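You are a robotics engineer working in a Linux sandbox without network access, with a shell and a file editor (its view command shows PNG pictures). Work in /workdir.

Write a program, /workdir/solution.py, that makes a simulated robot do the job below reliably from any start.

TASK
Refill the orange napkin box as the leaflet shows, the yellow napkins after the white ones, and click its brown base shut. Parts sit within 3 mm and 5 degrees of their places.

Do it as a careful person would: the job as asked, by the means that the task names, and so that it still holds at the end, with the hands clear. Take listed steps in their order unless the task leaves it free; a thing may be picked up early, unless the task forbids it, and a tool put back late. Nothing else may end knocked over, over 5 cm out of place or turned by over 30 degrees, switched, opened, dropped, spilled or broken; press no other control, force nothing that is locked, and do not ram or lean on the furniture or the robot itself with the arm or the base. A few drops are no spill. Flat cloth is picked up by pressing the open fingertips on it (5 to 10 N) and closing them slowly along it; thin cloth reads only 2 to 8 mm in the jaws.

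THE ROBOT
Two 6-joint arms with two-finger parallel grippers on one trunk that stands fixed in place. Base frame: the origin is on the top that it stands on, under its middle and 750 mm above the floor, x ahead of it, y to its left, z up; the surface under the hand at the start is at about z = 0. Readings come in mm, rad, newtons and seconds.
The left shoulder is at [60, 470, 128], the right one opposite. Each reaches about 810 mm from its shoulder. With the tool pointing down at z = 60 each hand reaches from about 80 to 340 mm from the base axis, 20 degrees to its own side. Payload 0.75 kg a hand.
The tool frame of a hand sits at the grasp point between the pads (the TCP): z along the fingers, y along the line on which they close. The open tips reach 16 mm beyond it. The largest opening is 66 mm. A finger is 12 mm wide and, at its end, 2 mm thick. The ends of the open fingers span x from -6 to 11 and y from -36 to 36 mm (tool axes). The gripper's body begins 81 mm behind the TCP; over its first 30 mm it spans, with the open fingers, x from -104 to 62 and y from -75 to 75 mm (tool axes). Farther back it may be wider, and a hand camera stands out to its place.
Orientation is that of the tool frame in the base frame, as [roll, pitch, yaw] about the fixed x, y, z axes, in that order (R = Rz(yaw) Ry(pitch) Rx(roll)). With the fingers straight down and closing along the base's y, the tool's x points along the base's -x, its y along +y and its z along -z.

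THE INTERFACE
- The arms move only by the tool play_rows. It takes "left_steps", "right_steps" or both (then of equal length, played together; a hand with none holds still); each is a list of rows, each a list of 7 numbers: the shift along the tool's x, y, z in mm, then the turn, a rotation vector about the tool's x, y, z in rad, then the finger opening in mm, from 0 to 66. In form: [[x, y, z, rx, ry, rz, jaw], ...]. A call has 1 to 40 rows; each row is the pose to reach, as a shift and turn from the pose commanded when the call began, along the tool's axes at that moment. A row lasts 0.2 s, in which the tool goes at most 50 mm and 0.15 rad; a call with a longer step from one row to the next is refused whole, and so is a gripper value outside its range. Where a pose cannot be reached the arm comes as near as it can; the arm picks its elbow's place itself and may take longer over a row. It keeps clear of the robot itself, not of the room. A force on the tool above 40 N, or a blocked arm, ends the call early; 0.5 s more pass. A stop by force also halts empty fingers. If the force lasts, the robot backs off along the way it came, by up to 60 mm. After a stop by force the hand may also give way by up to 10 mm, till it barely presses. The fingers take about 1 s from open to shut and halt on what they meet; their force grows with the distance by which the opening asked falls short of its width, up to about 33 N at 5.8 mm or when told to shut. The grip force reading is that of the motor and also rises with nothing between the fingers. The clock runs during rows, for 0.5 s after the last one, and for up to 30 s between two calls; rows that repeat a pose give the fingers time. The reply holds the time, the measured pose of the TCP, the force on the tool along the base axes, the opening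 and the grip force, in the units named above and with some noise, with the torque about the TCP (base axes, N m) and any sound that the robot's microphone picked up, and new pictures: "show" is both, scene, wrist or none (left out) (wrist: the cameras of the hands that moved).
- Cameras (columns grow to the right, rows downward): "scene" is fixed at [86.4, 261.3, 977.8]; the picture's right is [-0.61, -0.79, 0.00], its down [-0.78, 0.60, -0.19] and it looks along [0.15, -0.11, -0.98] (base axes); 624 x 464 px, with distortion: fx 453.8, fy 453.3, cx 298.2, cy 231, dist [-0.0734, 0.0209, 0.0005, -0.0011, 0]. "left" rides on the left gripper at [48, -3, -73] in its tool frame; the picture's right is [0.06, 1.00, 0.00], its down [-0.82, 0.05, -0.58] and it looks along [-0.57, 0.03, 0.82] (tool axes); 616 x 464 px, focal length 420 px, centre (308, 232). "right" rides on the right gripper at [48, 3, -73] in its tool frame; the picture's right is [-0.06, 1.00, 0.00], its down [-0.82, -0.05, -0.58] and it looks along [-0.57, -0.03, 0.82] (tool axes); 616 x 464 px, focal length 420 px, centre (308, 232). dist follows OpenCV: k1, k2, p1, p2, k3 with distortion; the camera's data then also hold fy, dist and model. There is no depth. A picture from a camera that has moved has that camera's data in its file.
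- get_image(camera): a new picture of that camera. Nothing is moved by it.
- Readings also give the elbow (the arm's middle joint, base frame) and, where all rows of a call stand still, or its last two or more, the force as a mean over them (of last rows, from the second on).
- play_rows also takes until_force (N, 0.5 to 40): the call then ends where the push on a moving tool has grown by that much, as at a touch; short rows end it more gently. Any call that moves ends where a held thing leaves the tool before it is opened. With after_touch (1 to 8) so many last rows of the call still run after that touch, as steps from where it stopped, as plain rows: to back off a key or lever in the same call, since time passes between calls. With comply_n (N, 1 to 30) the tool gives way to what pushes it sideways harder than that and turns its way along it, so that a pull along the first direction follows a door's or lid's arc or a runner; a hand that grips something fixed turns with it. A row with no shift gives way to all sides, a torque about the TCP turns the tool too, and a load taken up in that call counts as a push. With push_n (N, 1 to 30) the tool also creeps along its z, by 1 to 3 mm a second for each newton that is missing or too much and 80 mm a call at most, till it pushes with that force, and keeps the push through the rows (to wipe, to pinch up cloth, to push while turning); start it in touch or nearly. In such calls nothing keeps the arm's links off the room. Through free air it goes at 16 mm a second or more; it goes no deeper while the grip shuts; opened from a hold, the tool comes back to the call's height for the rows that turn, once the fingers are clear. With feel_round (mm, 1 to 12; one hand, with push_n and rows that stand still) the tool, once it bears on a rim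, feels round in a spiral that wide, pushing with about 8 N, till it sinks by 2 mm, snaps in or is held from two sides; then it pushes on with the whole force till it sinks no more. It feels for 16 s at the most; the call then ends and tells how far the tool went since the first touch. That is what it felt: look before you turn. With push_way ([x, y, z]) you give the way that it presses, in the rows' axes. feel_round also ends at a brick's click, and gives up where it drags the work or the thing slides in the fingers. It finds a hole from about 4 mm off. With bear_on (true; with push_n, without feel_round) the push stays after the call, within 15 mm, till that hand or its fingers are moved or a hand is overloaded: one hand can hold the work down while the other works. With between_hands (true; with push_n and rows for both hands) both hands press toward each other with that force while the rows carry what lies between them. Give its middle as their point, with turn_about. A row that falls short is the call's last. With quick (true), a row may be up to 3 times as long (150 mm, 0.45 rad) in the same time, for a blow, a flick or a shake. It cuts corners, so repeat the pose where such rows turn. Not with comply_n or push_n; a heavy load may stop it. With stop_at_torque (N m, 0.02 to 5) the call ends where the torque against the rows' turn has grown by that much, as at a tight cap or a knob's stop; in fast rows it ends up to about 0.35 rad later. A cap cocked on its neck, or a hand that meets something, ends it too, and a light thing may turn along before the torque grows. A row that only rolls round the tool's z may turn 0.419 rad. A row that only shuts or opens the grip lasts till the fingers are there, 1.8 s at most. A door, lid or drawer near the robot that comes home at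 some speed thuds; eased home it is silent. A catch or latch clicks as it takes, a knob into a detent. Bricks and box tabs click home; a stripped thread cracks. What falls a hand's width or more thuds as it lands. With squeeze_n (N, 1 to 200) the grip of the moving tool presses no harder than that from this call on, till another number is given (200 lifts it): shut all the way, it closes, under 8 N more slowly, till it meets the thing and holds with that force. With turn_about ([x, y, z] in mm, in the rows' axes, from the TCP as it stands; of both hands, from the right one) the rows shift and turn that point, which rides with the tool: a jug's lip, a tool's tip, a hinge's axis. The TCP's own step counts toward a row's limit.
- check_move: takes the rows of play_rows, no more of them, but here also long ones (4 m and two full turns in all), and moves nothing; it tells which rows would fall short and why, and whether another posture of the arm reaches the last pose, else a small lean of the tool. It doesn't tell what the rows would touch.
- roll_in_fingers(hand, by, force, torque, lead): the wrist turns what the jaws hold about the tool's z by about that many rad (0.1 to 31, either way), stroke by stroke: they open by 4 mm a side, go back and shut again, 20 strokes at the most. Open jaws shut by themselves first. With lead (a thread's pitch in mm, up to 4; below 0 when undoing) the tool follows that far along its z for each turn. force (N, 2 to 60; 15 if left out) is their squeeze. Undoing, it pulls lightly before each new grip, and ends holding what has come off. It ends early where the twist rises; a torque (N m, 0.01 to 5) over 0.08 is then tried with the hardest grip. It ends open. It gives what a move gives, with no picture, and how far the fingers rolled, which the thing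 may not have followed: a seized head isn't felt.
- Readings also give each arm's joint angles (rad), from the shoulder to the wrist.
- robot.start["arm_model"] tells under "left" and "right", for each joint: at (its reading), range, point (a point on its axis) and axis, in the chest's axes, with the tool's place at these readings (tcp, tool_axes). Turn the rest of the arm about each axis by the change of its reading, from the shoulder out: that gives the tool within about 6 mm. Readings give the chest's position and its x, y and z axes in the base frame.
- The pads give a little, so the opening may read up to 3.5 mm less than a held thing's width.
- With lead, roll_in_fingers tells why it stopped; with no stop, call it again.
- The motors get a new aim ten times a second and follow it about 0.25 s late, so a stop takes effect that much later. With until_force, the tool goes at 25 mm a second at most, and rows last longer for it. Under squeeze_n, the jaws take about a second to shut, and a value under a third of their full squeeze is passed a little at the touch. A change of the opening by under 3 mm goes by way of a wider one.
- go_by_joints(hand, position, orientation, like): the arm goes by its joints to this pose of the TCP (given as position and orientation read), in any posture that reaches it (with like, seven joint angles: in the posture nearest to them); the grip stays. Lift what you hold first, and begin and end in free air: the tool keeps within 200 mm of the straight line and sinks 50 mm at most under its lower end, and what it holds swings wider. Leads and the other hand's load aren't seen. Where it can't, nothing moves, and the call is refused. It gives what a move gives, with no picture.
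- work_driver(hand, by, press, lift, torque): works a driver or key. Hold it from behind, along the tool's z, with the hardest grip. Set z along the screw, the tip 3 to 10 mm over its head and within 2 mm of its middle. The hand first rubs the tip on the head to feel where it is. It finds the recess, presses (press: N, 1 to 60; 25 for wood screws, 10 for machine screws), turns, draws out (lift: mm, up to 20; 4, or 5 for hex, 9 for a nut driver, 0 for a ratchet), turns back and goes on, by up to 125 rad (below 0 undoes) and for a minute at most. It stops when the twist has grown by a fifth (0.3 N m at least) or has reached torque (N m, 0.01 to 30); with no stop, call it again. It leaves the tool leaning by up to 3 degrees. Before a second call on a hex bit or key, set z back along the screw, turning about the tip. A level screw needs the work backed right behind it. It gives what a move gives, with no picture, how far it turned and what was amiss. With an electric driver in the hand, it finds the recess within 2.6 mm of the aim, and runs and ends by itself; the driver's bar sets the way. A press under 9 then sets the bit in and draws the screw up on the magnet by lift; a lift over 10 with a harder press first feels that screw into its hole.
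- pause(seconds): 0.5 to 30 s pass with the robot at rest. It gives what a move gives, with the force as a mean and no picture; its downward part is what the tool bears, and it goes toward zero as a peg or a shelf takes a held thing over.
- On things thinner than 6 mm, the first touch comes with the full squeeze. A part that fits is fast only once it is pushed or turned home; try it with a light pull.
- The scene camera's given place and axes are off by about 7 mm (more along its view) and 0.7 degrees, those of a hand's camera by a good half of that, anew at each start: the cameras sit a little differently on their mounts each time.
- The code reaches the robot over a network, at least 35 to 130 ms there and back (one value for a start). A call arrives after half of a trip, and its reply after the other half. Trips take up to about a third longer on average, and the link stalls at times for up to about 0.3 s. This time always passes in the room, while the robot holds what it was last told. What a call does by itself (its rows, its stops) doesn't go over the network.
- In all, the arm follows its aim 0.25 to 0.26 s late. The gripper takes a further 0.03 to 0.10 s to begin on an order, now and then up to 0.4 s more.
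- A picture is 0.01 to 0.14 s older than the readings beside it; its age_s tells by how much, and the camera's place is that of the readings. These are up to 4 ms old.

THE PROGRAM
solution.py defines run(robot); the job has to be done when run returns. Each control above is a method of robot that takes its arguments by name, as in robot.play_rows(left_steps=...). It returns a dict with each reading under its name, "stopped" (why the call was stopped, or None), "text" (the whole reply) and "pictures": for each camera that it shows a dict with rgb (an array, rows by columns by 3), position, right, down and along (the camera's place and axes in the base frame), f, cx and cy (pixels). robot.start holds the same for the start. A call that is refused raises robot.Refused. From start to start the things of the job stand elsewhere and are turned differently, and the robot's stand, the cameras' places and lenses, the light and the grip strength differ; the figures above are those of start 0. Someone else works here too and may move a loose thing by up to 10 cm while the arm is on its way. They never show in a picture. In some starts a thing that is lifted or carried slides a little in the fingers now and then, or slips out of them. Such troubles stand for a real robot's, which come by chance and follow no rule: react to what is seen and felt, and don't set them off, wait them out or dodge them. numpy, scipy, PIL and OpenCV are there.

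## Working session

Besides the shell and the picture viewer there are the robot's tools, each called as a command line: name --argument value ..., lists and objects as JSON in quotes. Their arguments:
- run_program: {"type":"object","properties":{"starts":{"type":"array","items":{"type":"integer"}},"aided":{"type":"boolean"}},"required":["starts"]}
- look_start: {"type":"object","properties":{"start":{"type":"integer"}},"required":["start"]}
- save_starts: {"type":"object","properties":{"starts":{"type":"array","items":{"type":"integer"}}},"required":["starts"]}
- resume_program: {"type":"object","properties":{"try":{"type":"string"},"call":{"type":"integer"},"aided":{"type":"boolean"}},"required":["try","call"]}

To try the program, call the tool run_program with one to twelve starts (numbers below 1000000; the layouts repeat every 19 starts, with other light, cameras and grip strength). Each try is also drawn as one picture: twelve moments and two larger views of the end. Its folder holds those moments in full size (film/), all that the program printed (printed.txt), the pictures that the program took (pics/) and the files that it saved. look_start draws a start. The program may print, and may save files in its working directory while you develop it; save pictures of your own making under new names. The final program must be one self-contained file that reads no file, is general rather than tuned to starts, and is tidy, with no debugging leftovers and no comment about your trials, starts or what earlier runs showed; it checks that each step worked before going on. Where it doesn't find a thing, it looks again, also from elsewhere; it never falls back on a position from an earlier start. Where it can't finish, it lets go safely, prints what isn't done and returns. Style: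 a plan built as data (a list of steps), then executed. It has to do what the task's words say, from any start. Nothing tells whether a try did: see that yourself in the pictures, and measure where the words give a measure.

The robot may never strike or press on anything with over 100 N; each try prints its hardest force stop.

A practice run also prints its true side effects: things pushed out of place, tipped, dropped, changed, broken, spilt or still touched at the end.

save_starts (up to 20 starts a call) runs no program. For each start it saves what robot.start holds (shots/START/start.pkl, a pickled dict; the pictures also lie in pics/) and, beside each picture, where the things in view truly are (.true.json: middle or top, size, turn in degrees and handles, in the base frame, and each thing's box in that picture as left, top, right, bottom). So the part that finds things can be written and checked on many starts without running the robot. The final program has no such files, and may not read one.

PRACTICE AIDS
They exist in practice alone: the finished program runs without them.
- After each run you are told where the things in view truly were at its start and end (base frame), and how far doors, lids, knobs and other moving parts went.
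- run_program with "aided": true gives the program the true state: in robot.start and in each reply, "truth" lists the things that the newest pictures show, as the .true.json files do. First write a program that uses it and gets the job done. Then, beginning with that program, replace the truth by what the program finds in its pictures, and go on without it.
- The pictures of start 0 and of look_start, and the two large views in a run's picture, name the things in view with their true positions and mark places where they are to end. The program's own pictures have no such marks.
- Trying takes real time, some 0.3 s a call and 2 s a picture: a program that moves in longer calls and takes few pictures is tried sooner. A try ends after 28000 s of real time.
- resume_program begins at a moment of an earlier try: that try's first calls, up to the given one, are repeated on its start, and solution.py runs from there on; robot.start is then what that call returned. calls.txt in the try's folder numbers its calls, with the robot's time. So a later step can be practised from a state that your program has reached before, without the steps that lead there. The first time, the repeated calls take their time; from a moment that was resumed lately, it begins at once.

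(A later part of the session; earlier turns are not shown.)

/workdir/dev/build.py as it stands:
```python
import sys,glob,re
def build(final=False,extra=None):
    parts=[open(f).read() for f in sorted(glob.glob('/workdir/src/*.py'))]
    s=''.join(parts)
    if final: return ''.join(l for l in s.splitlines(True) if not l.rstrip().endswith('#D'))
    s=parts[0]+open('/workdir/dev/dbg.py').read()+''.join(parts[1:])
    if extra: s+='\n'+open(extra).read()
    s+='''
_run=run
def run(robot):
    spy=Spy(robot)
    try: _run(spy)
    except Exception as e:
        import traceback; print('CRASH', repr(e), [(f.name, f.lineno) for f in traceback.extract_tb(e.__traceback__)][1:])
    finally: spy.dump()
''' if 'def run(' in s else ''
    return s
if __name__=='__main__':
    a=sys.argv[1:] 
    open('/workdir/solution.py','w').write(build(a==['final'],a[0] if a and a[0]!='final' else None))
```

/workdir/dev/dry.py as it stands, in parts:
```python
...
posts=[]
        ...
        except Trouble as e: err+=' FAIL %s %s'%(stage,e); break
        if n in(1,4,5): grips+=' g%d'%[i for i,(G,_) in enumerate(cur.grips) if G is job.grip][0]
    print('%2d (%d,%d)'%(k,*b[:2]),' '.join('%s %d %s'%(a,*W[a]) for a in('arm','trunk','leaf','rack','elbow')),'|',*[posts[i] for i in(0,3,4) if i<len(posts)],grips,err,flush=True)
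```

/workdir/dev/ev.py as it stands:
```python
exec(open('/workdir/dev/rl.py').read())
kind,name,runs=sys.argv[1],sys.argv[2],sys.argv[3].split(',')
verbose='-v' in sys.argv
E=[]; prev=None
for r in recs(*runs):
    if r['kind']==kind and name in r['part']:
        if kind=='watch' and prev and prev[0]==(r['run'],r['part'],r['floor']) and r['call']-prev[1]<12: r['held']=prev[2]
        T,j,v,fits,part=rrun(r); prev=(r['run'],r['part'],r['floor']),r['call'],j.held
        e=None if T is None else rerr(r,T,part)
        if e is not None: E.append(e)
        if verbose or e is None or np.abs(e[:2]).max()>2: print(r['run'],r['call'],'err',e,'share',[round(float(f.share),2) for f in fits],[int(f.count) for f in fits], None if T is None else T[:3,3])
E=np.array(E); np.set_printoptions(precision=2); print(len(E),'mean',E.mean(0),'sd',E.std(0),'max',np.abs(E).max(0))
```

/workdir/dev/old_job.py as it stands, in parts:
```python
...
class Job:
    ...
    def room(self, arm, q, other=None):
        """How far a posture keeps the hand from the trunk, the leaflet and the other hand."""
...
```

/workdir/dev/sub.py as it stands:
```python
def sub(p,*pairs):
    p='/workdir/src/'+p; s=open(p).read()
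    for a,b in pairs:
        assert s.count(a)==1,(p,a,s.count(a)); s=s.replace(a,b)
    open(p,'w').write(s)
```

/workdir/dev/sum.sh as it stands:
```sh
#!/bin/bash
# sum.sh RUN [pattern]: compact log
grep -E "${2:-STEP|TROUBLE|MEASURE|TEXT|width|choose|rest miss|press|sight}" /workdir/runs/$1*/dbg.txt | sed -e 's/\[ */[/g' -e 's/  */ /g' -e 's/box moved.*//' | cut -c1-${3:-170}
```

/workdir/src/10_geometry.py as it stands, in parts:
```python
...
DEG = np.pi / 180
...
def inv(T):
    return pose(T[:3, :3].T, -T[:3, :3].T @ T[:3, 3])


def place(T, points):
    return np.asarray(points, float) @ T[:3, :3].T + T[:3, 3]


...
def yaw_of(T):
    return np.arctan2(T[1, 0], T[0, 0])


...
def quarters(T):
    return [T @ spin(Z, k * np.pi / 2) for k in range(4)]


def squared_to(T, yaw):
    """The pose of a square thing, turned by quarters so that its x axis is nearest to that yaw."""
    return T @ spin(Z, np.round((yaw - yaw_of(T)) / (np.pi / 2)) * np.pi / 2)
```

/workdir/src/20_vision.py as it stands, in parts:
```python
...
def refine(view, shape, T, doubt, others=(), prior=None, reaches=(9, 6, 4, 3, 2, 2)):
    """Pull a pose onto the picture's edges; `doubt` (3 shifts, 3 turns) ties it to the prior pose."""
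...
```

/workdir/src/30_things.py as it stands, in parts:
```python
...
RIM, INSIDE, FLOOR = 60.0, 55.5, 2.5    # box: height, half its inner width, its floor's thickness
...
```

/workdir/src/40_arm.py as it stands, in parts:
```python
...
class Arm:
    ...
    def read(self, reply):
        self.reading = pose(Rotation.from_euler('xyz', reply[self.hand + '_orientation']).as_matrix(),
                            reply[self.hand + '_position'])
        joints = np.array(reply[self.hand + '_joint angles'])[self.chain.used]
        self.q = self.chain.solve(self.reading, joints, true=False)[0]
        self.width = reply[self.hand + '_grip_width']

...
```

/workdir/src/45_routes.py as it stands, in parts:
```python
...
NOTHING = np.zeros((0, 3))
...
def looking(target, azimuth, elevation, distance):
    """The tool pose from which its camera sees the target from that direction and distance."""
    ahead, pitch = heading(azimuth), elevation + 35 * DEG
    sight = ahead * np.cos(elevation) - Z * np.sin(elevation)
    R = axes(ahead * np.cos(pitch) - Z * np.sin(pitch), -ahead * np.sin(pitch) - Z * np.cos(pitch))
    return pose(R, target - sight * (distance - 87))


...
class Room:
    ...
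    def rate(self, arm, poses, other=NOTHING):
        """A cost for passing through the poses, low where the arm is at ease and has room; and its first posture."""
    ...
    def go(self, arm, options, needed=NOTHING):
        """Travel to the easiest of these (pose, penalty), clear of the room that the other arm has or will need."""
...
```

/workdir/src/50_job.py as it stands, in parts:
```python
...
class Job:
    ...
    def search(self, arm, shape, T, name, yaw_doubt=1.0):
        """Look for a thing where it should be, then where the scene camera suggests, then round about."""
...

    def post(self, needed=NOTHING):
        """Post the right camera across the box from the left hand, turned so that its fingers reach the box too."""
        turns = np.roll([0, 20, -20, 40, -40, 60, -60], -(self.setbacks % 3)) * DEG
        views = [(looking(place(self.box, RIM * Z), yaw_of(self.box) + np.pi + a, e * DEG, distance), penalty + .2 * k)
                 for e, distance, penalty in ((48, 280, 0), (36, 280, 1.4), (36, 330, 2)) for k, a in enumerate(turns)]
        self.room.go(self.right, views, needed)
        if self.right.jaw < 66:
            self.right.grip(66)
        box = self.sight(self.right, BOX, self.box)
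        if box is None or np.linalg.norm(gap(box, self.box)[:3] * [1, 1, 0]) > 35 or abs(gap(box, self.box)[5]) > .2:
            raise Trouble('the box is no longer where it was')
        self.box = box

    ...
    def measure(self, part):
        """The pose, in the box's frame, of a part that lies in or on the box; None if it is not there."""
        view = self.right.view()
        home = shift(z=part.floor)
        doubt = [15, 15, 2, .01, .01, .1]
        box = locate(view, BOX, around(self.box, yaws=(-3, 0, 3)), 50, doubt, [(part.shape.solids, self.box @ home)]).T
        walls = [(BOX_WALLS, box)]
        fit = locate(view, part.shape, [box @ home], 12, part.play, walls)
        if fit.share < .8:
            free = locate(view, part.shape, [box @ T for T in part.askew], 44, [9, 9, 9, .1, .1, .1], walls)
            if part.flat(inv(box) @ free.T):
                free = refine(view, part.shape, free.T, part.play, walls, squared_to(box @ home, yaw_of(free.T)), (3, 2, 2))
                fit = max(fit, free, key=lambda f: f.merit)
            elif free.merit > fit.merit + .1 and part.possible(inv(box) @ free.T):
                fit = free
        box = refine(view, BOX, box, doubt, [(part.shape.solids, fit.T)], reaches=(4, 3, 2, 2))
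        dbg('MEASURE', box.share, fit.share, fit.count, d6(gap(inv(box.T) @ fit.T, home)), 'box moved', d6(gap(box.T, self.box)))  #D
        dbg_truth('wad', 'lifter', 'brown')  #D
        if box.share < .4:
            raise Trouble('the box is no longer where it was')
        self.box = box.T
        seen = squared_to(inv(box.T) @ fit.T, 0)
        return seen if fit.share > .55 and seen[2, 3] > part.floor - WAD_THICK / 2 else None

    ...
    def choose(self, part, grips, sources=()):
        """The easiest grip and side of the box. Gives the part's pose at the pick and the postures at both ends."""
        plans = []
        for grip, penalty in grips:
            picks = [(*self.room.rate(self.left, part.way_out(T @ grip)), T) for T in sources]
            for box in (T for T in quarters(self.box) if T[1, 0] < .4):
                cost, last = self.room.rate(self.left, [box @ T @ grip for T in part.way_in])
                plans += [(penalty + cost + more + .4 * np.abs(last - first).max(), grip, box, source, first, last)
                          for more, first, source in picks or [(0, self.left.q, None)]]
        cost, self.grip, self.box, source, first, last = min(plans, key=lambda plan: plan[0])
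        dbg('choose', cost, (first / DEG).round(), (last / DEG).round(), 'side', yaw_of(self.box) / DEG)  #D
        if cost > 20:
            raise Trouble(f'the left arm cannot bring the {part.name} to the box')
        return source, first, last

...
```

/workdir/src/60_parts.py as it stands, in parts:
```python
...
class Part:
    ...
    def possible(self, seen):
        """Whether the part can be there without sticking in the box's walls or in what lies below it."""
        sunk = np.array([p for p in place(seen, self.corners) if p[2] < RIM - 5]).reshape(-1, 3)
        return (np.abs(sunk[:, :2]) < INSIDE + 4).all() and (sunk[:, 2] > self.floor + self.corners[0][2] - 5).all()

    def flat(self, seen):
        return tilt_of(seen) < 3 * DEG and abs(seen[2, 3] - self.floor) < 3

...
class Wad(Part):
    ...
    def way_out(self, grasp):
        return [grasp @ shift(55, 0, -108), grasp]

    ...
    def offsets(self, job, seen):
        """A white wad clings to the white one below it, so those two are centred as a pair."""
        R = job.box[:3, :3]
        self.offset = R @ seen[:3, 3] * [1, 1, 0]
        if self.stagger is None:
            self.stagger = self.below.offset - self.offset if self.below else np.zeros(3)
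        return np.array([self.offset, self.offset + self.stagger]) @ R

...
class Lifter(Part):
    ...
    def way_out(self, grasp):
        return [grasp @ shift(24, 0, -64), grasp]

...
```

View /workdir/v/a.png

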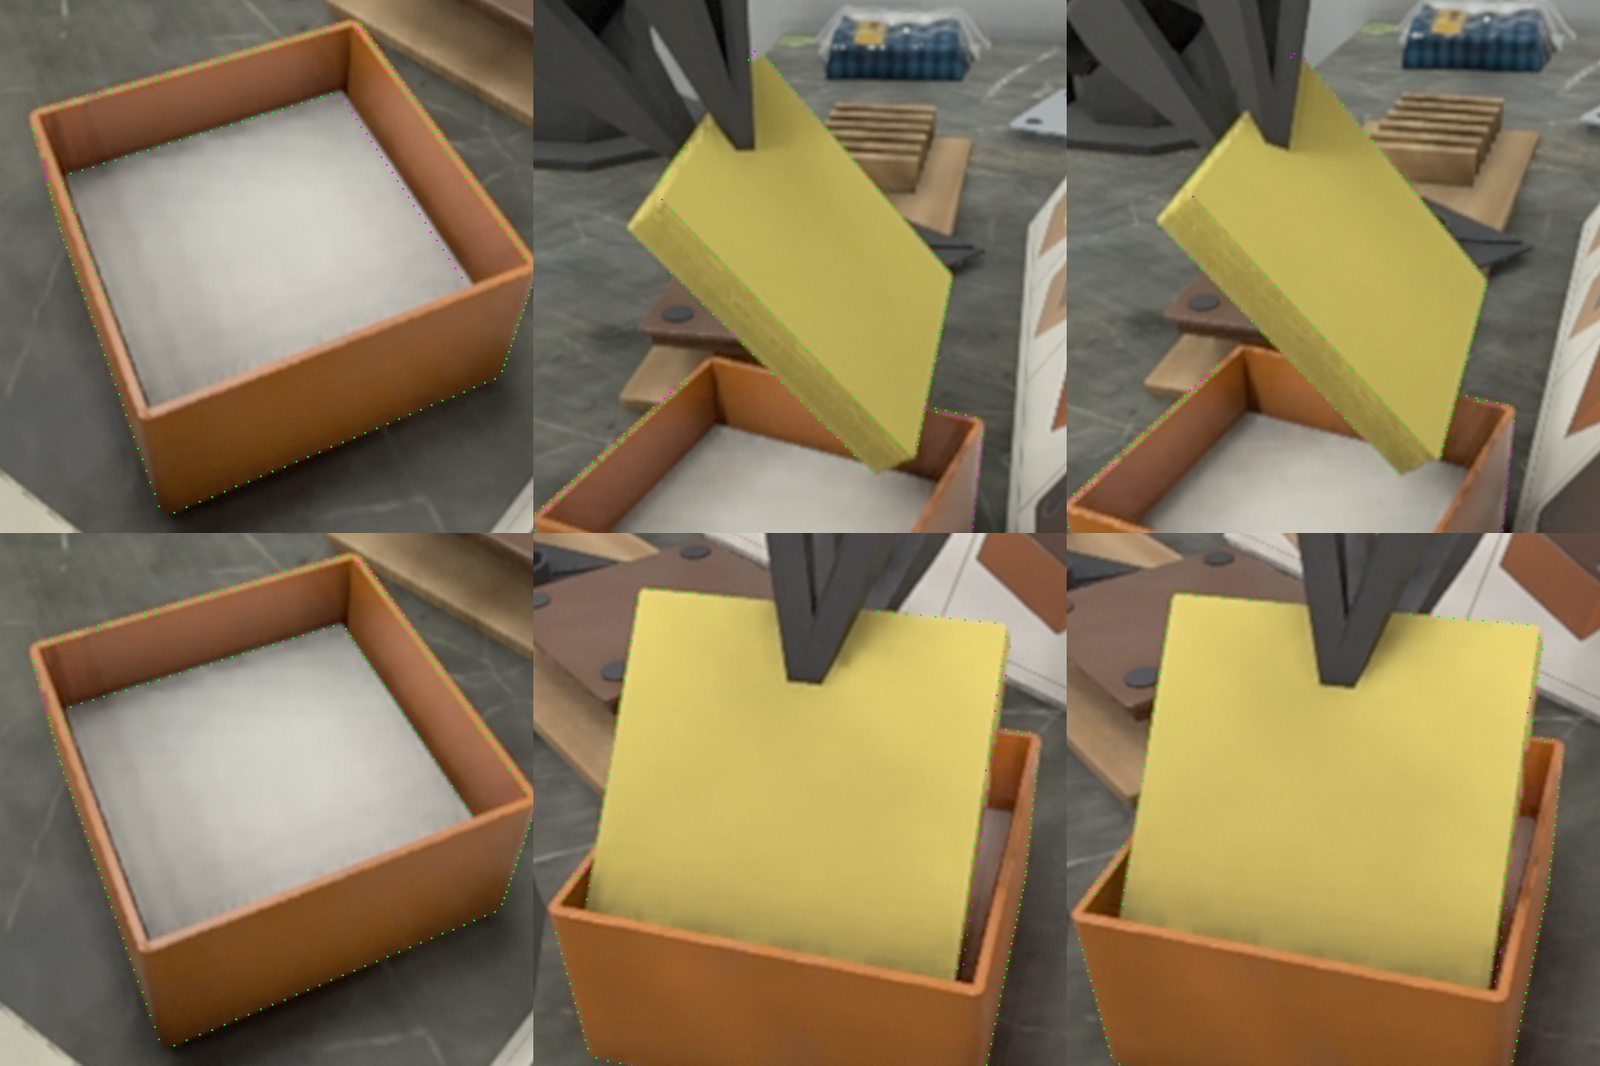

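```bash
cd /workdir && python3 - <<'E'
exec(open('/workdir/dev/sub.py').read())
s=open('src/50_job.py').read()
i=s.index("    def post(self"); j=s.index("        if self.right.jaw < 66:")
s=s[:i]+'''    def posts(self, box):
        """Poses across the box from the left hand that suit the right camera and fingers, and how much worse each is."""
        liked = (0, 20, -20)[self.setbacks % 3]
        return [(looking(place(box, RIM * Z), yaw_of(box) + np.pi + aside * DEG, elevation * DEG, distance),
                 penalty + ((aside - liked) / 28) ** 2)
                for elevation, distance, penalty in ((36, 280, 1), (48, 280, 0), (36, 330, 1.6))
                for aside in range(-60, 61, 20)]

    def post(self, needed=NOTHING):
        """Post the right hand at the box, and make sure that the box still stands there."""
        self.room.go(self.right, self.posts(self.box), needed)
'''+s[j:]
i=s.index("        plans = []\n"); j=s.index("        cost, self.grip, self.box, source")
s=s[:i]+'''        plans = []
        sides = [(box, min(self.room.rate(self.right, [T])[0] + worse for T, worse in self.posts(box)[:7]))
                 for box in quarters(self.box) if box[1, 0] < .4]
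        for grip, penalty in grips:
            picks = [(*self.room.rate(self.left, part.way_out(T @ grip)), T) for T in sources]
            for box, watching in sides:
                cost, last = self.room.rate(self.left, [box @ T @ grip for T in part.way_in])
                cost += penalty + min(watching, 8)
                plans += [(cost + more + .4 * np.abs(last - first).max(), grip, box, source, first, last)
                          for more, first, source in picks or [(0, self.left.q, None)]]
'''+s[j:]
open('src/50_job.py','w').write(s)
sub('50_job.py',('''            if part.flat(inv(box) @ free.T):
                free = refine(view, part.shape, free.T, part.play, walls, squared_to(box @ home, yaw_of(free.T)), (3, 2, 2))
                fit = max(fit, free, key=lambda f: f.merit)
            elif free.merit > fit.merit + .1 and part.possible(inv(box) @ free.T):
                fit = free
''','''            flat = refine(view, part.shape, free.T, part.play, walls, squared_to(box @ home, yaw_of(free.T)), (3, 2, 2))
            for other, margin in ((flat, 0), (free, .1)):
                if other.merit > fit.merit + margin and part.possible(inv(box) @ other.T):
                    fit = other
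'''),("if cost > 20:","if cost > 25:"))
s=open('dev/dry.py').read()
s=s.replace("grips+=' g%d'%[i for i,(G,_) in enumerate(cur.grips) if G is job.grip][0]","grips+=' g%d@%d'%([i for i,(G,_) in enumerate(cur.grips) if G is job.grip][0],yaw_of(job.box)/DEG)")
open('dev/dry.py','w').write(s)
E
for p in wad lifter base; do python3 dev/ev.py measure $p 014,015,016,018,020,022 | tail -4; done;  (python3 dev/dry.py - 0 1 2 3 4 5 6 7 8 9 > /tmp/a.txt & python3 dev/dry.py - 10 11 12 13 14 15 16 17 18 >/tmp/b.txt; wait; cat /tmp/a.txt /tmp/b.txt | sed 's/rack.*elbow/elbow/; s/\.follo//g')
```

```text
014_start7 178 err None share [0.62, 0.3, 0.75] [123, 27, 95] None
016_start8 74 err [-2.5  0.3  0.6  0.2] share [0.74, 1.0] [165, 63] [-2.5  0.3 16.6]
022_start52 66 err [ 2.2 -1.2  1.6 -0.3] share [0.44, 0.07, 0.98] [86, 3, 59] [-6.1 -1.4 39.3]
266 mean [-0.07 -0.01  0.39  0.07] sd [0.61 0.47 0.3  0.3 ] max [2.96 1.37 2.71 2.04]
018_start34 152 err [-3.1  0.9 -1.8  0.9] share [0.92, 0.75, 0.88] [182, 107, 127] [-3.3  1.9 42. ]
018_start34 171 err [ 3.2 -1.1  2.5  0.4] share [0.87, 0.74, 0.88] [172, 104, 120] [ 4.2 -0.9 46.4]
018_start34 179 err [ 3.3 -1.   2.6  0.5] share [0.86, 0.75, 0.88] [170, 106, 121] [ 4.3 -0.9 46.4]
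36 mean [0.22 0.04 0.58 0.43] sd [1.06 0.51 0.67 0.24] max [3.32 1.2  2.55 1.07]
47 mean [-0.39 -0.08  0.62  0.41] sd [0.36 0.34 0.6  0.33] max [1.52 1.3  2.28 0.95]
 0 (305,-72) arm 92 w:l/trave.swing trunk 207 s:r/trave.swing leaf 9 w:l/trave.swing elbow 25 s | 280/37/0 330/36/0 280/49/0  g1@-119 g0@-119 g2@-119 
 1 (273,-48) arm 92 w:l/trave.swing trunk 168 l:l/trave leaf -20 l:l/move elbow 25 s | 280/37/0 330/36/0 280/49/0  g1@-103 g1@-103 g0@-103 
 2 (208,-71) arm 92 w:l/trave.swing trunk 104 l:r/settl leaf -11 b:l/move elbow 25 s | 280/37/0 330/36/0 280/49/0  g1@-144 g0@-144 g2@-144 
 3 (221,-128) arm 92 w:l/trave.swing trunk 81 y:l/move leaf 0 b:l/move elbow 25 s | 280/37/0 330/36/0 280/49/0  g1@-60 g0@-60 g2@-151 
 4 (264,-95) arm 82 l:l/trave.swing trunk 121 y:l/move leaf -29 l:l/move elbow 25 s | 280/37/0 330/36/0 280/49/0  g5@-75 g0@-75 g1@-75 
 5 (261,-56) arm 50 b:l/trave.swing trunk 114 b:l/move leaf -11 y:l/move elbow 25 s | 280/37/0 330/36/0 280/49/0  g1@-142 g0@-51 g1@-51 
 6 (270,-95) arm 80 b:l/trave.swing trunk 75 y:l/move leaf -18 l:l/move elbow 25 s | 280/37/0 330/36/0 280/49/0  g0@-55 g0@-55 g1@-55 
 7 (260,-104) arm 92 y:l/trave.swing trunk 160 l:l/trave leaf 0 l:l/move elbow 25 s | 280/37/0 330/36/0 280/49/0  g1@-100 g0@-100 g0@-100 
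 8 (227,-100) arm 92 y:l/trave.swing trunk 126 w:l/move leaf 29 b:l/move elbow 25 s | 280/37/0 330/36/0 280/49/0  g0@-94 g0@-94 g0@-94 
 9 (211,-47) arm 69 b:l/trave.swing trunk 94 b:l/trave.swing leaf -13 w:l/move elbow 25 s | 280/37/0 330/36/0 280/49/0  g4@-80 g0@-80 g5@-80 
10 (236,-81) arm 92 w:l/trave.swing trunk 148 l:l/trave leaf 23 b:l/move elbow 25 s | 280/37/0 330/36/0 280/49/0  g1@-114 g0@-114 g0@-114 
11 (175,-116) arm 89 l:l/settl trunk 89 l:l/trave leaf 13 b:l/settl elbow 25 s | 280/37/0 330/36/0 280/49/0  g5@-84 g2@-84 g1@-84 
12 (229,-112) arm 89 l:l/settl trunk 77 l:l/trave leaf 5 w:l/trave.swing elbow 25 s | 280/37/0 330/36/-20 280/49/0  g1@-121 g0@-31 g2@-121 
13 (259,-107) arm 92 w:l/trave.swing trunk 161 l:l/trave leaf 4 b:l/move elbow 25 s | 280/37/0 330/36/0 280/49/0  g1@-125 g1@-125 g2@-125 
14 (339,-72) arm 92 w:l/trave.swing trunk 226 s:r/trave.swing leaf -12 y:l/move elbow 25 s | 280/37/0 330/36/0 280/49/0  g3@-112 g0@-112 g2@-112 
15 (254,-29) arm 92 w:l/trave.swing trunk 164 l:l/trave leaf -4 l:l/move elbow 25 s | 280/37/0 330/36/0 280/49/0  g1@-100 g0@-100 g0@-100 
16 (334,-40) arm 92 w:l/trave.swing trunk 216 s:r/trave.swing leaf -6 w:l/move elbow 25 s | 280/37/0 330/36/0 280/49/0  g1@-82 g0@-82 g0@-82 
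17 (224,-131) arm 92 y:l/trave.swing trunk 134 l:l/trave leaf 6 w:l/trave.swing elbow 25 s | 280/37/0 330/36/0 280/49/0  g1@-101 g0@-101 g0@-101 
18 (268,-55) arm 92 w:l/trave.swing trunk 108 b:l/trave leaf -11 l:l/move elbow 25 s | 280/37/0 330/36/0 280/49/0  g1@-128 g0@-128 g5@-38 
```

```bash
cd /workdir && python3 - <<'E'
exec(open('/workdir/dev/sub.py').read())
sub('50_job.py',('''            flat = refine(view, part.shape, free.T, part.play, walls, squared_to(box @ home, yaw_of(free.T)), (3, 2, 2))
            for other, margin in ((flat, 0), (free, .1)):
                if other.merit > fit.merit + margin and part.possible(inv(box) @ other.T):
                    fit = other
''','''            flat = refine(view, part.shape, free.T, part.play, walls, squared_to(box @ home, yaw_of(free.T)), (3, 2, 2))
            if flat.merit > fit.merit and part.possible(inv(box) @ flat.T):
                fit = flat
            if free.merit > fit.merit + .1 and part.possible(inv(box) @ free.T) and not part.flat(inv(box) @ free.T):
                fit = free
'''))
E
for p in wad lifter base; do python3 dev/ev.py measure $p 014,015,016,018,020,022 | tail -4; done; python3 dev/ev.py watch lifter 018,020,022 | tail -5;  python3 dev/ev.py watch base 018,020,022 | tail -5
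```

```text
014_start7 178 err None share [0.62, 0.3, 0.75] [123, 27, 95] None
016_start8 74 err [-2.5  0.3  0.6  0.2] share [0.74, 1.0] [165, 63] [-2.5  0.3 16.6]
022_start52 66 err [ 2.2 -1.2  1.6 -0.3] share [0.44, 0.07, 0.98] [86, 3, 59] [-6.1 -1.4 39.3]
266 mean [-0.07 -0.01  0.39  0.07] sd [0.61 0.47 0.3  0.3 ] max [2.96 1.37 2.71 2.04]
36 mean [0.22 0.06 0.59 0.43] sd [0.48 0.43 0.08 0.23] max [1.32 1.2  0.74 1.07]
47 mean [-0.39 -0.08  0.62  0.41] sd [0.36 0.34 0.6  0.33] max [1.52 1.3  2.28 0.95]
022_start38 141 err [-2.5 -0.3 -1.8 -0.6] share [0.99, 0.97, 0.96] [92, 125, 124] [-0.8  0.8 67. ]
022_start38 146 err [-2.5 -0.7 -2.4 -0.9] share [0.93, 0.9, 0.88] [129, 66, 68] [-1.1 -1.  43.5]
022_start43 147 err [-2.4  0.6 -1.2  0.4] share [0.98, 0.91, 0.88] [89, 133, 129] [ 1.9 -5.3 85.6]
022_start44 185 err [-2.2  0.2 -0.9  0.4] share [0.96, 0.85, 0.84] [87, 122, 121] [ 2.7 -3.3 82.9]
73 mean [-0.33 -0.38 -0.11  0.04] sd [1.5  1.18 1.18 0.47] max [4.32 3.81 3.3  0.98]
75 mean [-0.19 -0.05  0.37  0.1 ] sd [0.5  0.51 0.45 0.36] max [1.31 1.18 1.41 0.85]
```

```bash
cd /workdir && for r in 022_start207 022_start44 022_start43 022_start38; do echo == $r; dev/sum.sh $r 'STEP|MEASURE|truth white|dab' 120 | sed -n '/first white/,/lifter/p' | sed 's/ box \[.*//' ; done
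```

```text
== 022_start207
[8] STEP lay the first white wad in the box
[36] MEASURE 0.85 1.0 56.0 [-2.5 0.6 -0.1] [-0.2 -0. 0.1] 
[36] truth white napkin wad rel [1. 2. 9.] yaw 0.0 tilt 0
[42] dab [2.8 -0.6 0. ] [-1.3 -2.4 -3.5] [1.2, 0.7, 5.7]
[46] MEASURE 0.85 1.0 56.0 [-0.3 0.1 -0.1] [-0. -0.1 0.1] 
[46] truth white napkin wad rel [0. 0. 9.] yaw 0.0 tilt 0
[46] STEP lay the second white wad in the box
[79] MEASURE 0.8 1.0 66.0 [-3. 1.5 -0. ] [-0.1 0.1 0.1] 
[79] truth white napkin wad rel [0. 0. 9.] yaw 0.0 tilt 0
[79] truth white napkin wad rel [2. 3. 23.] yaw 0.0 tilt 0
[85] dab [1.9 -0.9 -0. ] [-1.2 -2.3 -3.5] [-0.7, 0.2, 5.8]
[89] MEASURE 0.84 1.0 64.0 [-1.9 1.2 -0. ] [-0.1 0. -0. ] 
[89] truth white napkin wad rel [0. -2. 9.] yaw 0.0 tilt 0
[89] truth white napkin wad rel [2. 1. 23.] yaw 0.0 tilt 0
[92] dab [1.2 -1.1 0. ] [-1.4 -2.6 -4. ] [-0.4, -0.3, 6.2]
[96] MEASURE 0.84 1.0 64.0 [-0.7 0.6 -0.1] [-0.1 0. -0.1] 
[96] truth white napkin wad rel [-2. -2. 9.] yaw 0.0 tilt 0
[96] truth white napkin wad rel [0. 0. 23.] yaw 0.0 tilt 0
[96] STEP lay the yellow wad in the box
[125] MEASURE 0.98 1.0 72.0 [-2.5 -0.6 -0. ] [-0.1 0. -0.5] 
[125] truth white napkin wad rel [-2. -2. 9.] yaw 0.0 tilt 0
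[125] truth white napkin wad rel [0. 0. 23.] yaw 0.0 tilt 0
[131] dab [2.7 0.8 0. ] [-1.2 -2.2 -3.5] [-0.2, -1.0, 3.0]
[135] MEASURE 0.99 1.0 72.0 [-1.1 -0.2 -0. ] [-0. 0.1 -0.2] 
[135] truth white napkin wad rel [-2. -2. 9.] yaw 0.0 tilt 0
[135] truth white napkin wad rel [0. 0. 23.] yaw 0.0 tilt 0
[135] STEP lay the lifter plate on the wads
== 022_start44
[8] STEP lay the first white wad in the box
[42] MEASURE 0.89 1.0 56.0 [-2.2 -1.1 -0. ] [0.1 -0. -0.1] 
[42] truth white napkin wad rel [-2. 2. 9.] yaw 0.0 tilt 180
[49] dab [2.5 1.3 -0. ] [-0.8 -1.8 -3.5] [0.4, -1.7, 6.8]
[53] MEASURE 0.89 1.0 56.0 [-0.9 -1.5 -0. ] [0. -0.1 -0.2] 
[53] truth white napkin wad rel [-2. 0. 9.] yaw 0.0 tilt 180
[53] STEP lay the second white wad in the box
[85] MEASURE 0.81 1.0 64.0 [-2.3 1. 0. ] [0. -0. 0.2] 
[85] truth white napkin wad rel [-2. 0. 9.] yaw 0.0 tilt 180
[85] truth white napkin wad rel [-1. 3. 23.] yaw 0.0 tilt 180
[91] dab [1.9 0.3 0. ] [-0.7 -1.7 -3.5] [4.3, 2.7, 8.4]
[95] MEASURE 0.86 1.0 64.0 [-1.2 -0.6 0. ] [-0. 0. 0.2] 
[95] truth white napkin wad rel [-2. -2. 9.] yaw 0.0 tilt 180
[95] truth white napkin wad rel [-1. 1. 23.] yaw 0.0 tilt 180
[99] dab [0.8 2.6 0. ] [-0.8 -1.9 -4. ] [2.3, 2.2, 9.1]
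[103] MEASURE 0.86 1.0 64.0 [-0.9 -0.1 -0. ] [-0. -0.1 0.3] 
[103] truth white napkin wad rel [-2. -2. 9.] yaw 0.0 tilt 180
[103] truth white napkin wad rel [-1. 1. 23.] yaw 0.0 tilt 180
[106] dab [0.3 2.7 0. ] [-0.9 -2.1 -4.5] [1.4, 1.8, 11.1]
[110] MEASURE 0.83 1.0 63.0 [-0.3 0.3 -0.1] [-0. -0.1 0.2] 
[110] truth white napkin wad rel [-1. -3. 9.] yaw 0.0 tilt 180
[110] truth white napkin wad rel [0. 0. 23.] yaw 0.0 tilt 180
[113] dab [-1.2 2.5 -0. ] [-1. -2.4 -5. ] [0.1, 2.5, 8.3]
[117] MEASURE 0.83 1.0 63.0 [-0.3 1. -0. ] [-0. -0.1 0.3] 
[117] truth white napkin wad rel [-1. -3. 9.] yaw 0.0 tilt 180
[117] truth white napkin wad rel [1. 1. 23.] yaw 0.0 tilt 180
[117] STEP lay the yellow wad in the box
[149] MEASURE 0.94 1.0 74.0 [-5.3 1. 14.7] [0.1 16.5 -0.2] 
[149] truth white napkin wad rel [-1. -3. 9.] yaw 0.0 tilt 180
[149] truth white napkin wad rel [1. 0. 23.] yaw 0.0 tilt 180
[160] MEASURE 0.99 1.0 72.0 [-1.9 0.9 -0. ] [-0.1 0.1 0.4] 
[160] truth white napkin wad rel [-1. -3. 9.] yaw 0.0 tilt 180
[160] truth white napkin wad rel [1. 0. 23.] yaw 0.0 tilt 180
[163] dab [2.6 -1.2 0. ] [-0.7 -1.8 -4. ] [3.2, 2.5, 7.9]
[167] MEASURE 1.0 1.0 72.0 [-1.2 0.7 -0.1] [-0.1 -0. 0.3] 
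[167] truth white napkin wad rel [-1. -3. 9.] yaw 0.0 tilt 180
[167] truth white napkin wad rel [1. 1. 23.] yaw 0.0 tilt 180
[167] STEP lay the lifter plate on the wads
== 022_start43
[8] STEP lay the first white wad in the box
[37] MEASURE 0.88 1.0 58.0 [-2.8 0.2 -0. ] [0.1 0. 0.1] 
[37] truth white napkin wad rel [-2. 2. 9.] yaw 0.0 tilt 180
[43] dab [3.1 -0.2 -0. ] [-0.6 -1.7 -3.5] [0.7, 2.7, 6.2]
[47] MEASURE 0.89 1.0 56.0 [-1.9 -0.4 0. ] [0. 0. -0.1] 
[47] truth white napkin wad rel [-2. 1. 9.] yaw 0.0 tilt 180
[47] STEP lay the second white wad in the box
[75] MEASURE 0.88 1.0 64.0 [-2.5 -1.8 -0. ] [0.1 -0. 0.2] 
[75] truth white napkin wad rel [-4. 1. 23.] yaw 0.0 tilt 180
[75] truth white napkin wad rel [-2. 1. 9.] yaw 0.0 tilt 180
[81] dab [2.5 1.2 -0. ] [-0.6 -1.6 -3.5] [1.7, 2.1, 8.1]
[85] MEASURE 0.88 1.0 64.0 [-1.6 -2. 0. ] [0.1 0. 0.3] 
[85] truth white napkin wad rel [-3. 0. 23.] yaw 0.0 tilt 180
[85] truth white napkin wad rel [-1. 1. 9.] yaw 0.0 tilt 180
[88] dab [1.8 1.8 0. ] [-0.7 -1.8 -4. ] [1.9, 2.2, 6.8]
[92] MEASURE 0.87 1.0 64.0 [-1.3 -1.5 0. ] [0. 0. 0.2] 
[92] truth white napkin wad rel [-2. 0. 23.] yaw 0.0 tilt 180
[92] truth white napkin wad rel [-1. 0. 9.] yaw 0.0 tilt 180
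[92] STEP lay the yellow wad in the box
[119] MEASURE 0.96 1.0 72.0 [-2.3 -2.1 -0. ] [0.1 0. -0.3] 
[119] truth white napkin wad rel [-2. -1. 23.] yaw 0.0 tilt 180
[119] truth white napkin wad rel [-1. 0. 9.] yaw 0.0 tilt 180
[125] dab [2.5 2.2 0. ] [-0.5 -1.5 -3.5] [3.8, 5.3, 6.6]
[129] MEASURE 0.98 1.0 72.0 [-1. -1.6 0.1] [0.1 0. -0.4] 
[129] truth white napkin wad rel [-2. 0. 23.] yaw 0.0 tilt 180
[129] truth white napkin wad rel [-1. -1. 9.] yaw 0.0 tilt 180
[129] STEP lay the lifter plate on the wads
== 022_start38
[8] STEP lay the first white wad in the box
[37] MEASURE 0.78 1.0 58.0 [-2.6 0.4 -0.1] [-0.1 -0. 0.2] 
[37] truth white napkin wad rel [1. 3. 9.] yaw 0.0 tilt 0
[44] dab [2.9 -0.4 -0. ] [-1.2 -1.8 -3.5] [1.8, 2.7, 7.8]
[48] MEASURE 0.79 1.0 56.0 [0.3 -0.5 -0. ] [-0. -0. 0.1] 
[48] truth white napkin wad rel [-1. 0. 9.] yaw 0.0 tilt 0
[48] STEP lay the second white wad in the box
[81] MEASURE 0.75 1.0 66.0 [-2.5 0.5 -0. ] [-0. -0. -0.4] 
[81] truth white napkin wad rel [-1. 0. 9.] yaw 0.0 tilt 0
[81] truth white napkin wad rel [2. 2. 23.] yaw 0.0 tilt 0
[87] dab [1.4 0. -0. ] [-1.1 -1.7 -3.5] [2.2, 2.1, 7.3]
[91] MEASURE 0.77 1.0 64.0 [-1.4 0.3 -0. ] [0. -0. -0.3] 
[91] truth white napkin wad rel [-1. -1. 9.] yaw 0.0 tilt 0
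[91] truth white napkin wad rel [1. 2. 23.] yaw 0.0 tilt 0
[91] STEP lay the yellow wad in the box
[120] MEASURE 0.81 0.99 66.0 [-0.2 0. 0.1] [-0. -0.2 1.8] 
[120] truth white napkin wad rel [-1. -1. 9.] yaw 0.0 tilt 0
[120] truth white napkin wad rel [1. 1. 23.] yaw 0.0 tilt 0
[120] STEP lay the lifter plate on the wads
```

```bash
cd /workdir && cat > /tmp/drag.py <<'E'
import glob,re,numpy as np,pickle
rows=[]
for d in sorted(glob.glob('/workdir/runs/0[12]*/log.pkl')):
    txt=open(d.replace('log.pkl','dbg.txt')).read()
    m=re.search(r'STEP lay the second white(.*?)STEP lay the yellow',txt,re.S)
    if not m or 'truth white' not in m.group(1) or '  dab' not in m.group(1): continue
    S={}
    for c,x,y,z in re.findall(r'\[(\d+)\] +truth white napkin wad rel \[ *(-?[\d.]+) +(-?[\d.]+) +(-?[\d.]+) *\]',m.group(1)):
        S.setdefault(int(c),{})[int(float(z))]=np.array([float(x),float(y)])
    S=[s for c,s in sorted(S.items()) if 9 in s and 23 in s]
    if len(S)<2: continue
    a,b=S[-1][23]-S[0][23],S[-1][9]-S[0][9]; rows.append(np.r_[a,b]); print(d.split('/')[-2],'w1',a,'w0',b,'w0 from',S[0][9])
R=np.array(rows); print(len(R),(R[:,:2]*R[:,2:]).sum()/(R[:,:2]**2).sum())
E
python3 /tmp/drag.py
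```

```text
013_start2 w1 [-2. -1.] w0 [-2. -2.] w0 from [0. 0.]
014_start10 w1 [ 0. -1.] w0 [ 0. -1.] w0 from [1. 1.]
014_start3 w1 [ 0. -1.] w0 [0. 0.] w0 from [0. 1.]
014_start6 w1 [0. 0.] w0 [-1.  0.] w0 from [1. 1.]
014_start7 w1 [ 0. -1.] w0 [0. 0.] w0 from [0. 1.]
014_start8 w1 [-1. -1.] w0 [ 0. -1.] w0 from [1. 2.]
014_start9 w1 [-1.  1.] w0 [-1.  0.] w0 from [2. 0.]
015_start6 w1 [ 0. -1.] w0 [-1. -1.] w0 from [0. 2.]
015_start8 w1 [-1. -1.] w0 [ 0. -2.] w0 from [0. 1.]
015_start9 w1 [-2.  0.] w0 [-1.  0.] w0 from [ 0. -1.]
016_start3 w1 [-1. -3.] w0 [-1. -2.] w0 from [-2.  1.]
016_start8 w1 [ 0. -1.] w0 [ 0. -1.] w0 from [0. 2.]
016_start9 w1 [-2.  0.] w0 [-2.  0.] w0 from [2. 0.]
017_start12 w1 [-1. -2.] w0 [-1. -2.] w0 from [1. 2.]
017_start15 w1 [-1. -1.] w0 [-1.  0.] w0 from [1. 1.]
018_start16 w1 [-1. -2.] w0 [-1. -1.] w0 from [0. 0.]
018_start18 w1 [-1. -2.] w0 [ 0. -2.] w0 from [0. 1.]
018_start20 w1 [ 0. -4.] w0 [ 0. -3.] w0 from [0. 0.]
018_start33 w1 [ 1. -1.] w0 [0. 0.] w0 from [-2. -1.]
018_start34 w1 [ 1. -2.] w0 [ 1. -1.] w0 from [0. 0.]
020_start21 w1 [-1.  0.] w0 [-1.  0.] w0 from [0. 2.]
020_start22 w1 [ 0. -2.] w0 [ 1. -2.] w0 from [-2.  0.]
020_start24 w1 [ 2. -2.] w0 [ 1. -2.] w0 from [0. 0.]
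020_start27 w1 [ 0. -2.] w0 [-1. -2.] w0 from [0. 0.]
020_start29 w1 [-2. -2.] w0 [-1. -1.] w0 from [ 0. -2.]
020_start33 w1 [1. 0.] w0 [0. 0.] w0 from [-2.  0.]
022_start207 w1 [-2. -3.] w0 [-2. -2.] w0 from [0. 0.]
022_start38 w1 [-1.  0.] w0 [ 0. -1.] w0 from [-1.  0.]
022_start43 w1 [ 2. -1.] w0 [ 1. -1.] w0 from [-2.  1.]
022_start44 w1 [ 2. -2.] w0 [ 1. -3.] w0 from [-2.  0.]
022_start54 w1 [ 0. -2.] w0 [ 0. -1.] w0 from [0. 0.]
31 0.732824427480916
```

```bash
cd /workdir && python3 - <<'E'
exec(open('/workdir/dev/sub.py').read())
sub('60_parts.py',('''        """A white wad clings to the white one below it, so those two are centred as a pair."""
        R = job.box[:3, :3]
        self.offset = R @ seen[:3, 3] * [1, 1, 0]
''','''        """Wads land by the near wall. The second drags the first along, so the first is centred together with it."""
        R = job.box[:3, :3]
        self.offset = R @ seen[:3, 3] * [1, 1, 0]
        if self.floor == FLOOR:
            return self.offset[None] @ R + 2 * X
'''))
E
python3 dev/ev.py watch lifter 018,020 | cut -c1-130| tail -22; python3 dev/ev.py watch lifter 022 -v | cut -c1-130 | tail -30
```

```text
018_start17 139 err [-0.6 -2.3 -0.8  0.5] share [0.99, 1.0, 1.0] [125, 80, 80] [-1.1 -0.5 54. ]
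018_start17 141 err [-1.2 -2.  -0.7  0.1] share [0.99, 0.85, 0.84] [92, 90, 91] [-0.6  0.1 67.2]
018_start17 143 err [-0.1 -2.6 -0.8 -0.2] share [0.98, 0.91, 0.86] [122, 79, 72] [ 1.4  0.7 54.1]
018_start17 146 err [-0.4 -2.5 -0.7 -0.1] share [0.99, 0.84, 0.89] [97, 96, 97] [ 0.3 -0.3 76.1]
018_start17 148 err [-0.7 -2.7 -1.  -0.7] share [0.98, 0.8, 0.78] [92, 88, 86] [-0.2 -4.6 67.8]
018_start17 150 err [-1.2 -2.8 -0.8  0.1] share [0.99, 0.84, 0.84] [92, 91, 91] [-1.5 -0.8 66. ]
018_start17 152 err [-1.1 -2.5 -1.1  0.7] share [0.99, 0.84, 0.89] [126, 48, 49] [-0.4 -1.4 45.8]
018_start33 150 err [ 4.1 -3.8  3.3  0.5] share [0.88, 0.87, 0.7] [92, 113, 90] [ 4.  -6.  90.2]
018_start33 152 err [ 2.5 -2.4  2.6  1. ] share [0.87, 0.9, 0.85] [80, 103, 100] [-1.3  1.3 67.5]
018_start33 154 err [ 2.2 -2.5  2.4  0.3] share [0.86, 0.9, 0.84] [112, 51, 52] [ 1.1  0.2 49.3]
020_start24 176 err [-2.6 -0.6 -1.7 -0.2] share [1.0, 0.88, 0.89] [91, 130, 129] [ 1.5 -5.  86.2]
020_start27 149 err [-2.9  0.2 -1.3  0.3] share [1.0, 0.84, 0.83] [91, 122, 120] [ 0.4 -3.5 89.5]
020_start33 142 err [ 4.3 -3.   3.   0.1] share [0.88, 0.9, 0.74] [93, 116, 96] [ 1.3 -8.7 88.8]
020_start33 144 err [-2.3  1.9 -1.9  0. ] share [0.86, 0.99, 0.75] [112, 89, 82] [-5.5  4.9 51.9]
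020_start33 146 err [-2.2  1.5 -2.1  0.2] share [0.89, 0.86, 0.84] [83, 104, 100] [-0.5  0.  69.7]
53 mean [-0.35 -0.53 -0.09  0.07] sd [1.42 1.32 1.17 0.43] max [4.32 3.81 3.3  0.98]
022_start207 153 err [-0.3  0.4 -0.4 -0. ] share [0.91, 0.84, 0.54] [79, 128, 80] [ 9.2 -1.9 86.5]
022_start207 155 err [ 3.5 -0.4  2.3 -0.2] share [0.81, 0.85, 0.7] [131, 115, 95] [ 2.9 -2.6 61.1]
022_start207 157 err [ 2.3  0.7  1.3 -0.4] share [0.92, 0.78, 0.74] [94, 111, 105] [ 1.   2.4 73.2]
022_start207 159 err [ 1.2 -0.1  0.9 -0.7] share [0.79, 0.84, 0.84] [95, 118, 119] [-0.7 -0.5 69.8]
022_start207 161 err [ 0.9  0.3  0.6 -0.9] share [0.9, 0.85, 0.85] [147, 85, 85] [ 0.9  0.3 47.4]
022_start38 139 err [-2.2 -0.7 -1.7  1. ] share [0.94, 0.94, 0.84] [99, 120, 110] [-4.7  6.  86.1]
022_start38 141 err [-2.5 -0.3 -1.8 -0.6] share [0.99, 0.97, 0.96] [92, 125, 124] [-0.8  0.8 67. ]
022_start38 143 err [-1.7 -0.2 -1.7 -0.7] share [0.92, 0.79, 0.77] [127, 53, 70] [ 1.  -0.9 43.1]
022_start38 146 err [-2.5 -0.7 -2.4 -0.9] share [0.93, 0.9, 0.88] [129, 66, 68] [-1.1 -1.  43.5]
022_start43 147 err [-2.4  0.6 -1.2  0.4] share [0.98, 0.91, 0.88] [89, 133, 129] [ 1.9 -5.3 85.6]
022_start43 149 err [ 1.9 -0.   1.   0.9] share [0.67, 0.89, 0.76] [96, 126, 106] [ 4.7  0.2 69.8]
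022_start43 151 err [ 0.9  1.   1.1 -0.9] share [0.73, 0.86, 0.86] [103, 121, 120] [-0.6  0.8 66. ]
022_start43 153 err [0.4 0.8 0.6 0.3] share [1.0, 0.81, 0.8] [159, 77, 76] [-0.  -1.4 45.5]
022_start43 156 err [0.4 0.3 0.3 0.2] share [1.0, 0.86, 0.83] [161, 82, 80] [-0.3 -0.5 46.1]
022_start44 185 err [-2.2  0.2 -0.9  0.4] share [0.96, 0.85, 0.84] [87, 122, 121] [ 2.7 -3.3 82.9]
022_start44 187 err [-1.3 -0.4 -0.5  0.2] share [0.68, 0.96, 0.96] [81, 136, 136] [-0.5 -0.9 68.4]
022_start44 189 err [-1.2 -0.7 -0.9  0.2] share [0.99, 0.9, 0.89] [157, 86, 85] [-0.1  1.  45. ]
022_start54 140 err [-1.  -0.2 -0.2  0.5] share [0.98, 0.81, 0.54] [85, 124, 79] [ 7.3 -7.2 90.6]
022_start54 142 err [-0.1  0.   0.1  0.4] share [0.85, 0.86, 0.86] [102, 120, 120] [ 0.8 -0.1 67.9]
022_start54 144 err [0.4 0.  0.4 0. ] share [0.92, 0.68, 0.68] [143, 63, 63] [ 0.5  1.  44.3]
20 mean [-0.27  0.03 -0.16 -0.04] sd [1.7  0.48 1.2  0.56] max [3.55 0.96 2.37 0.98]
```

```bash
cd /workdir && python3 dev/build.py
```

```text
(no output)
```

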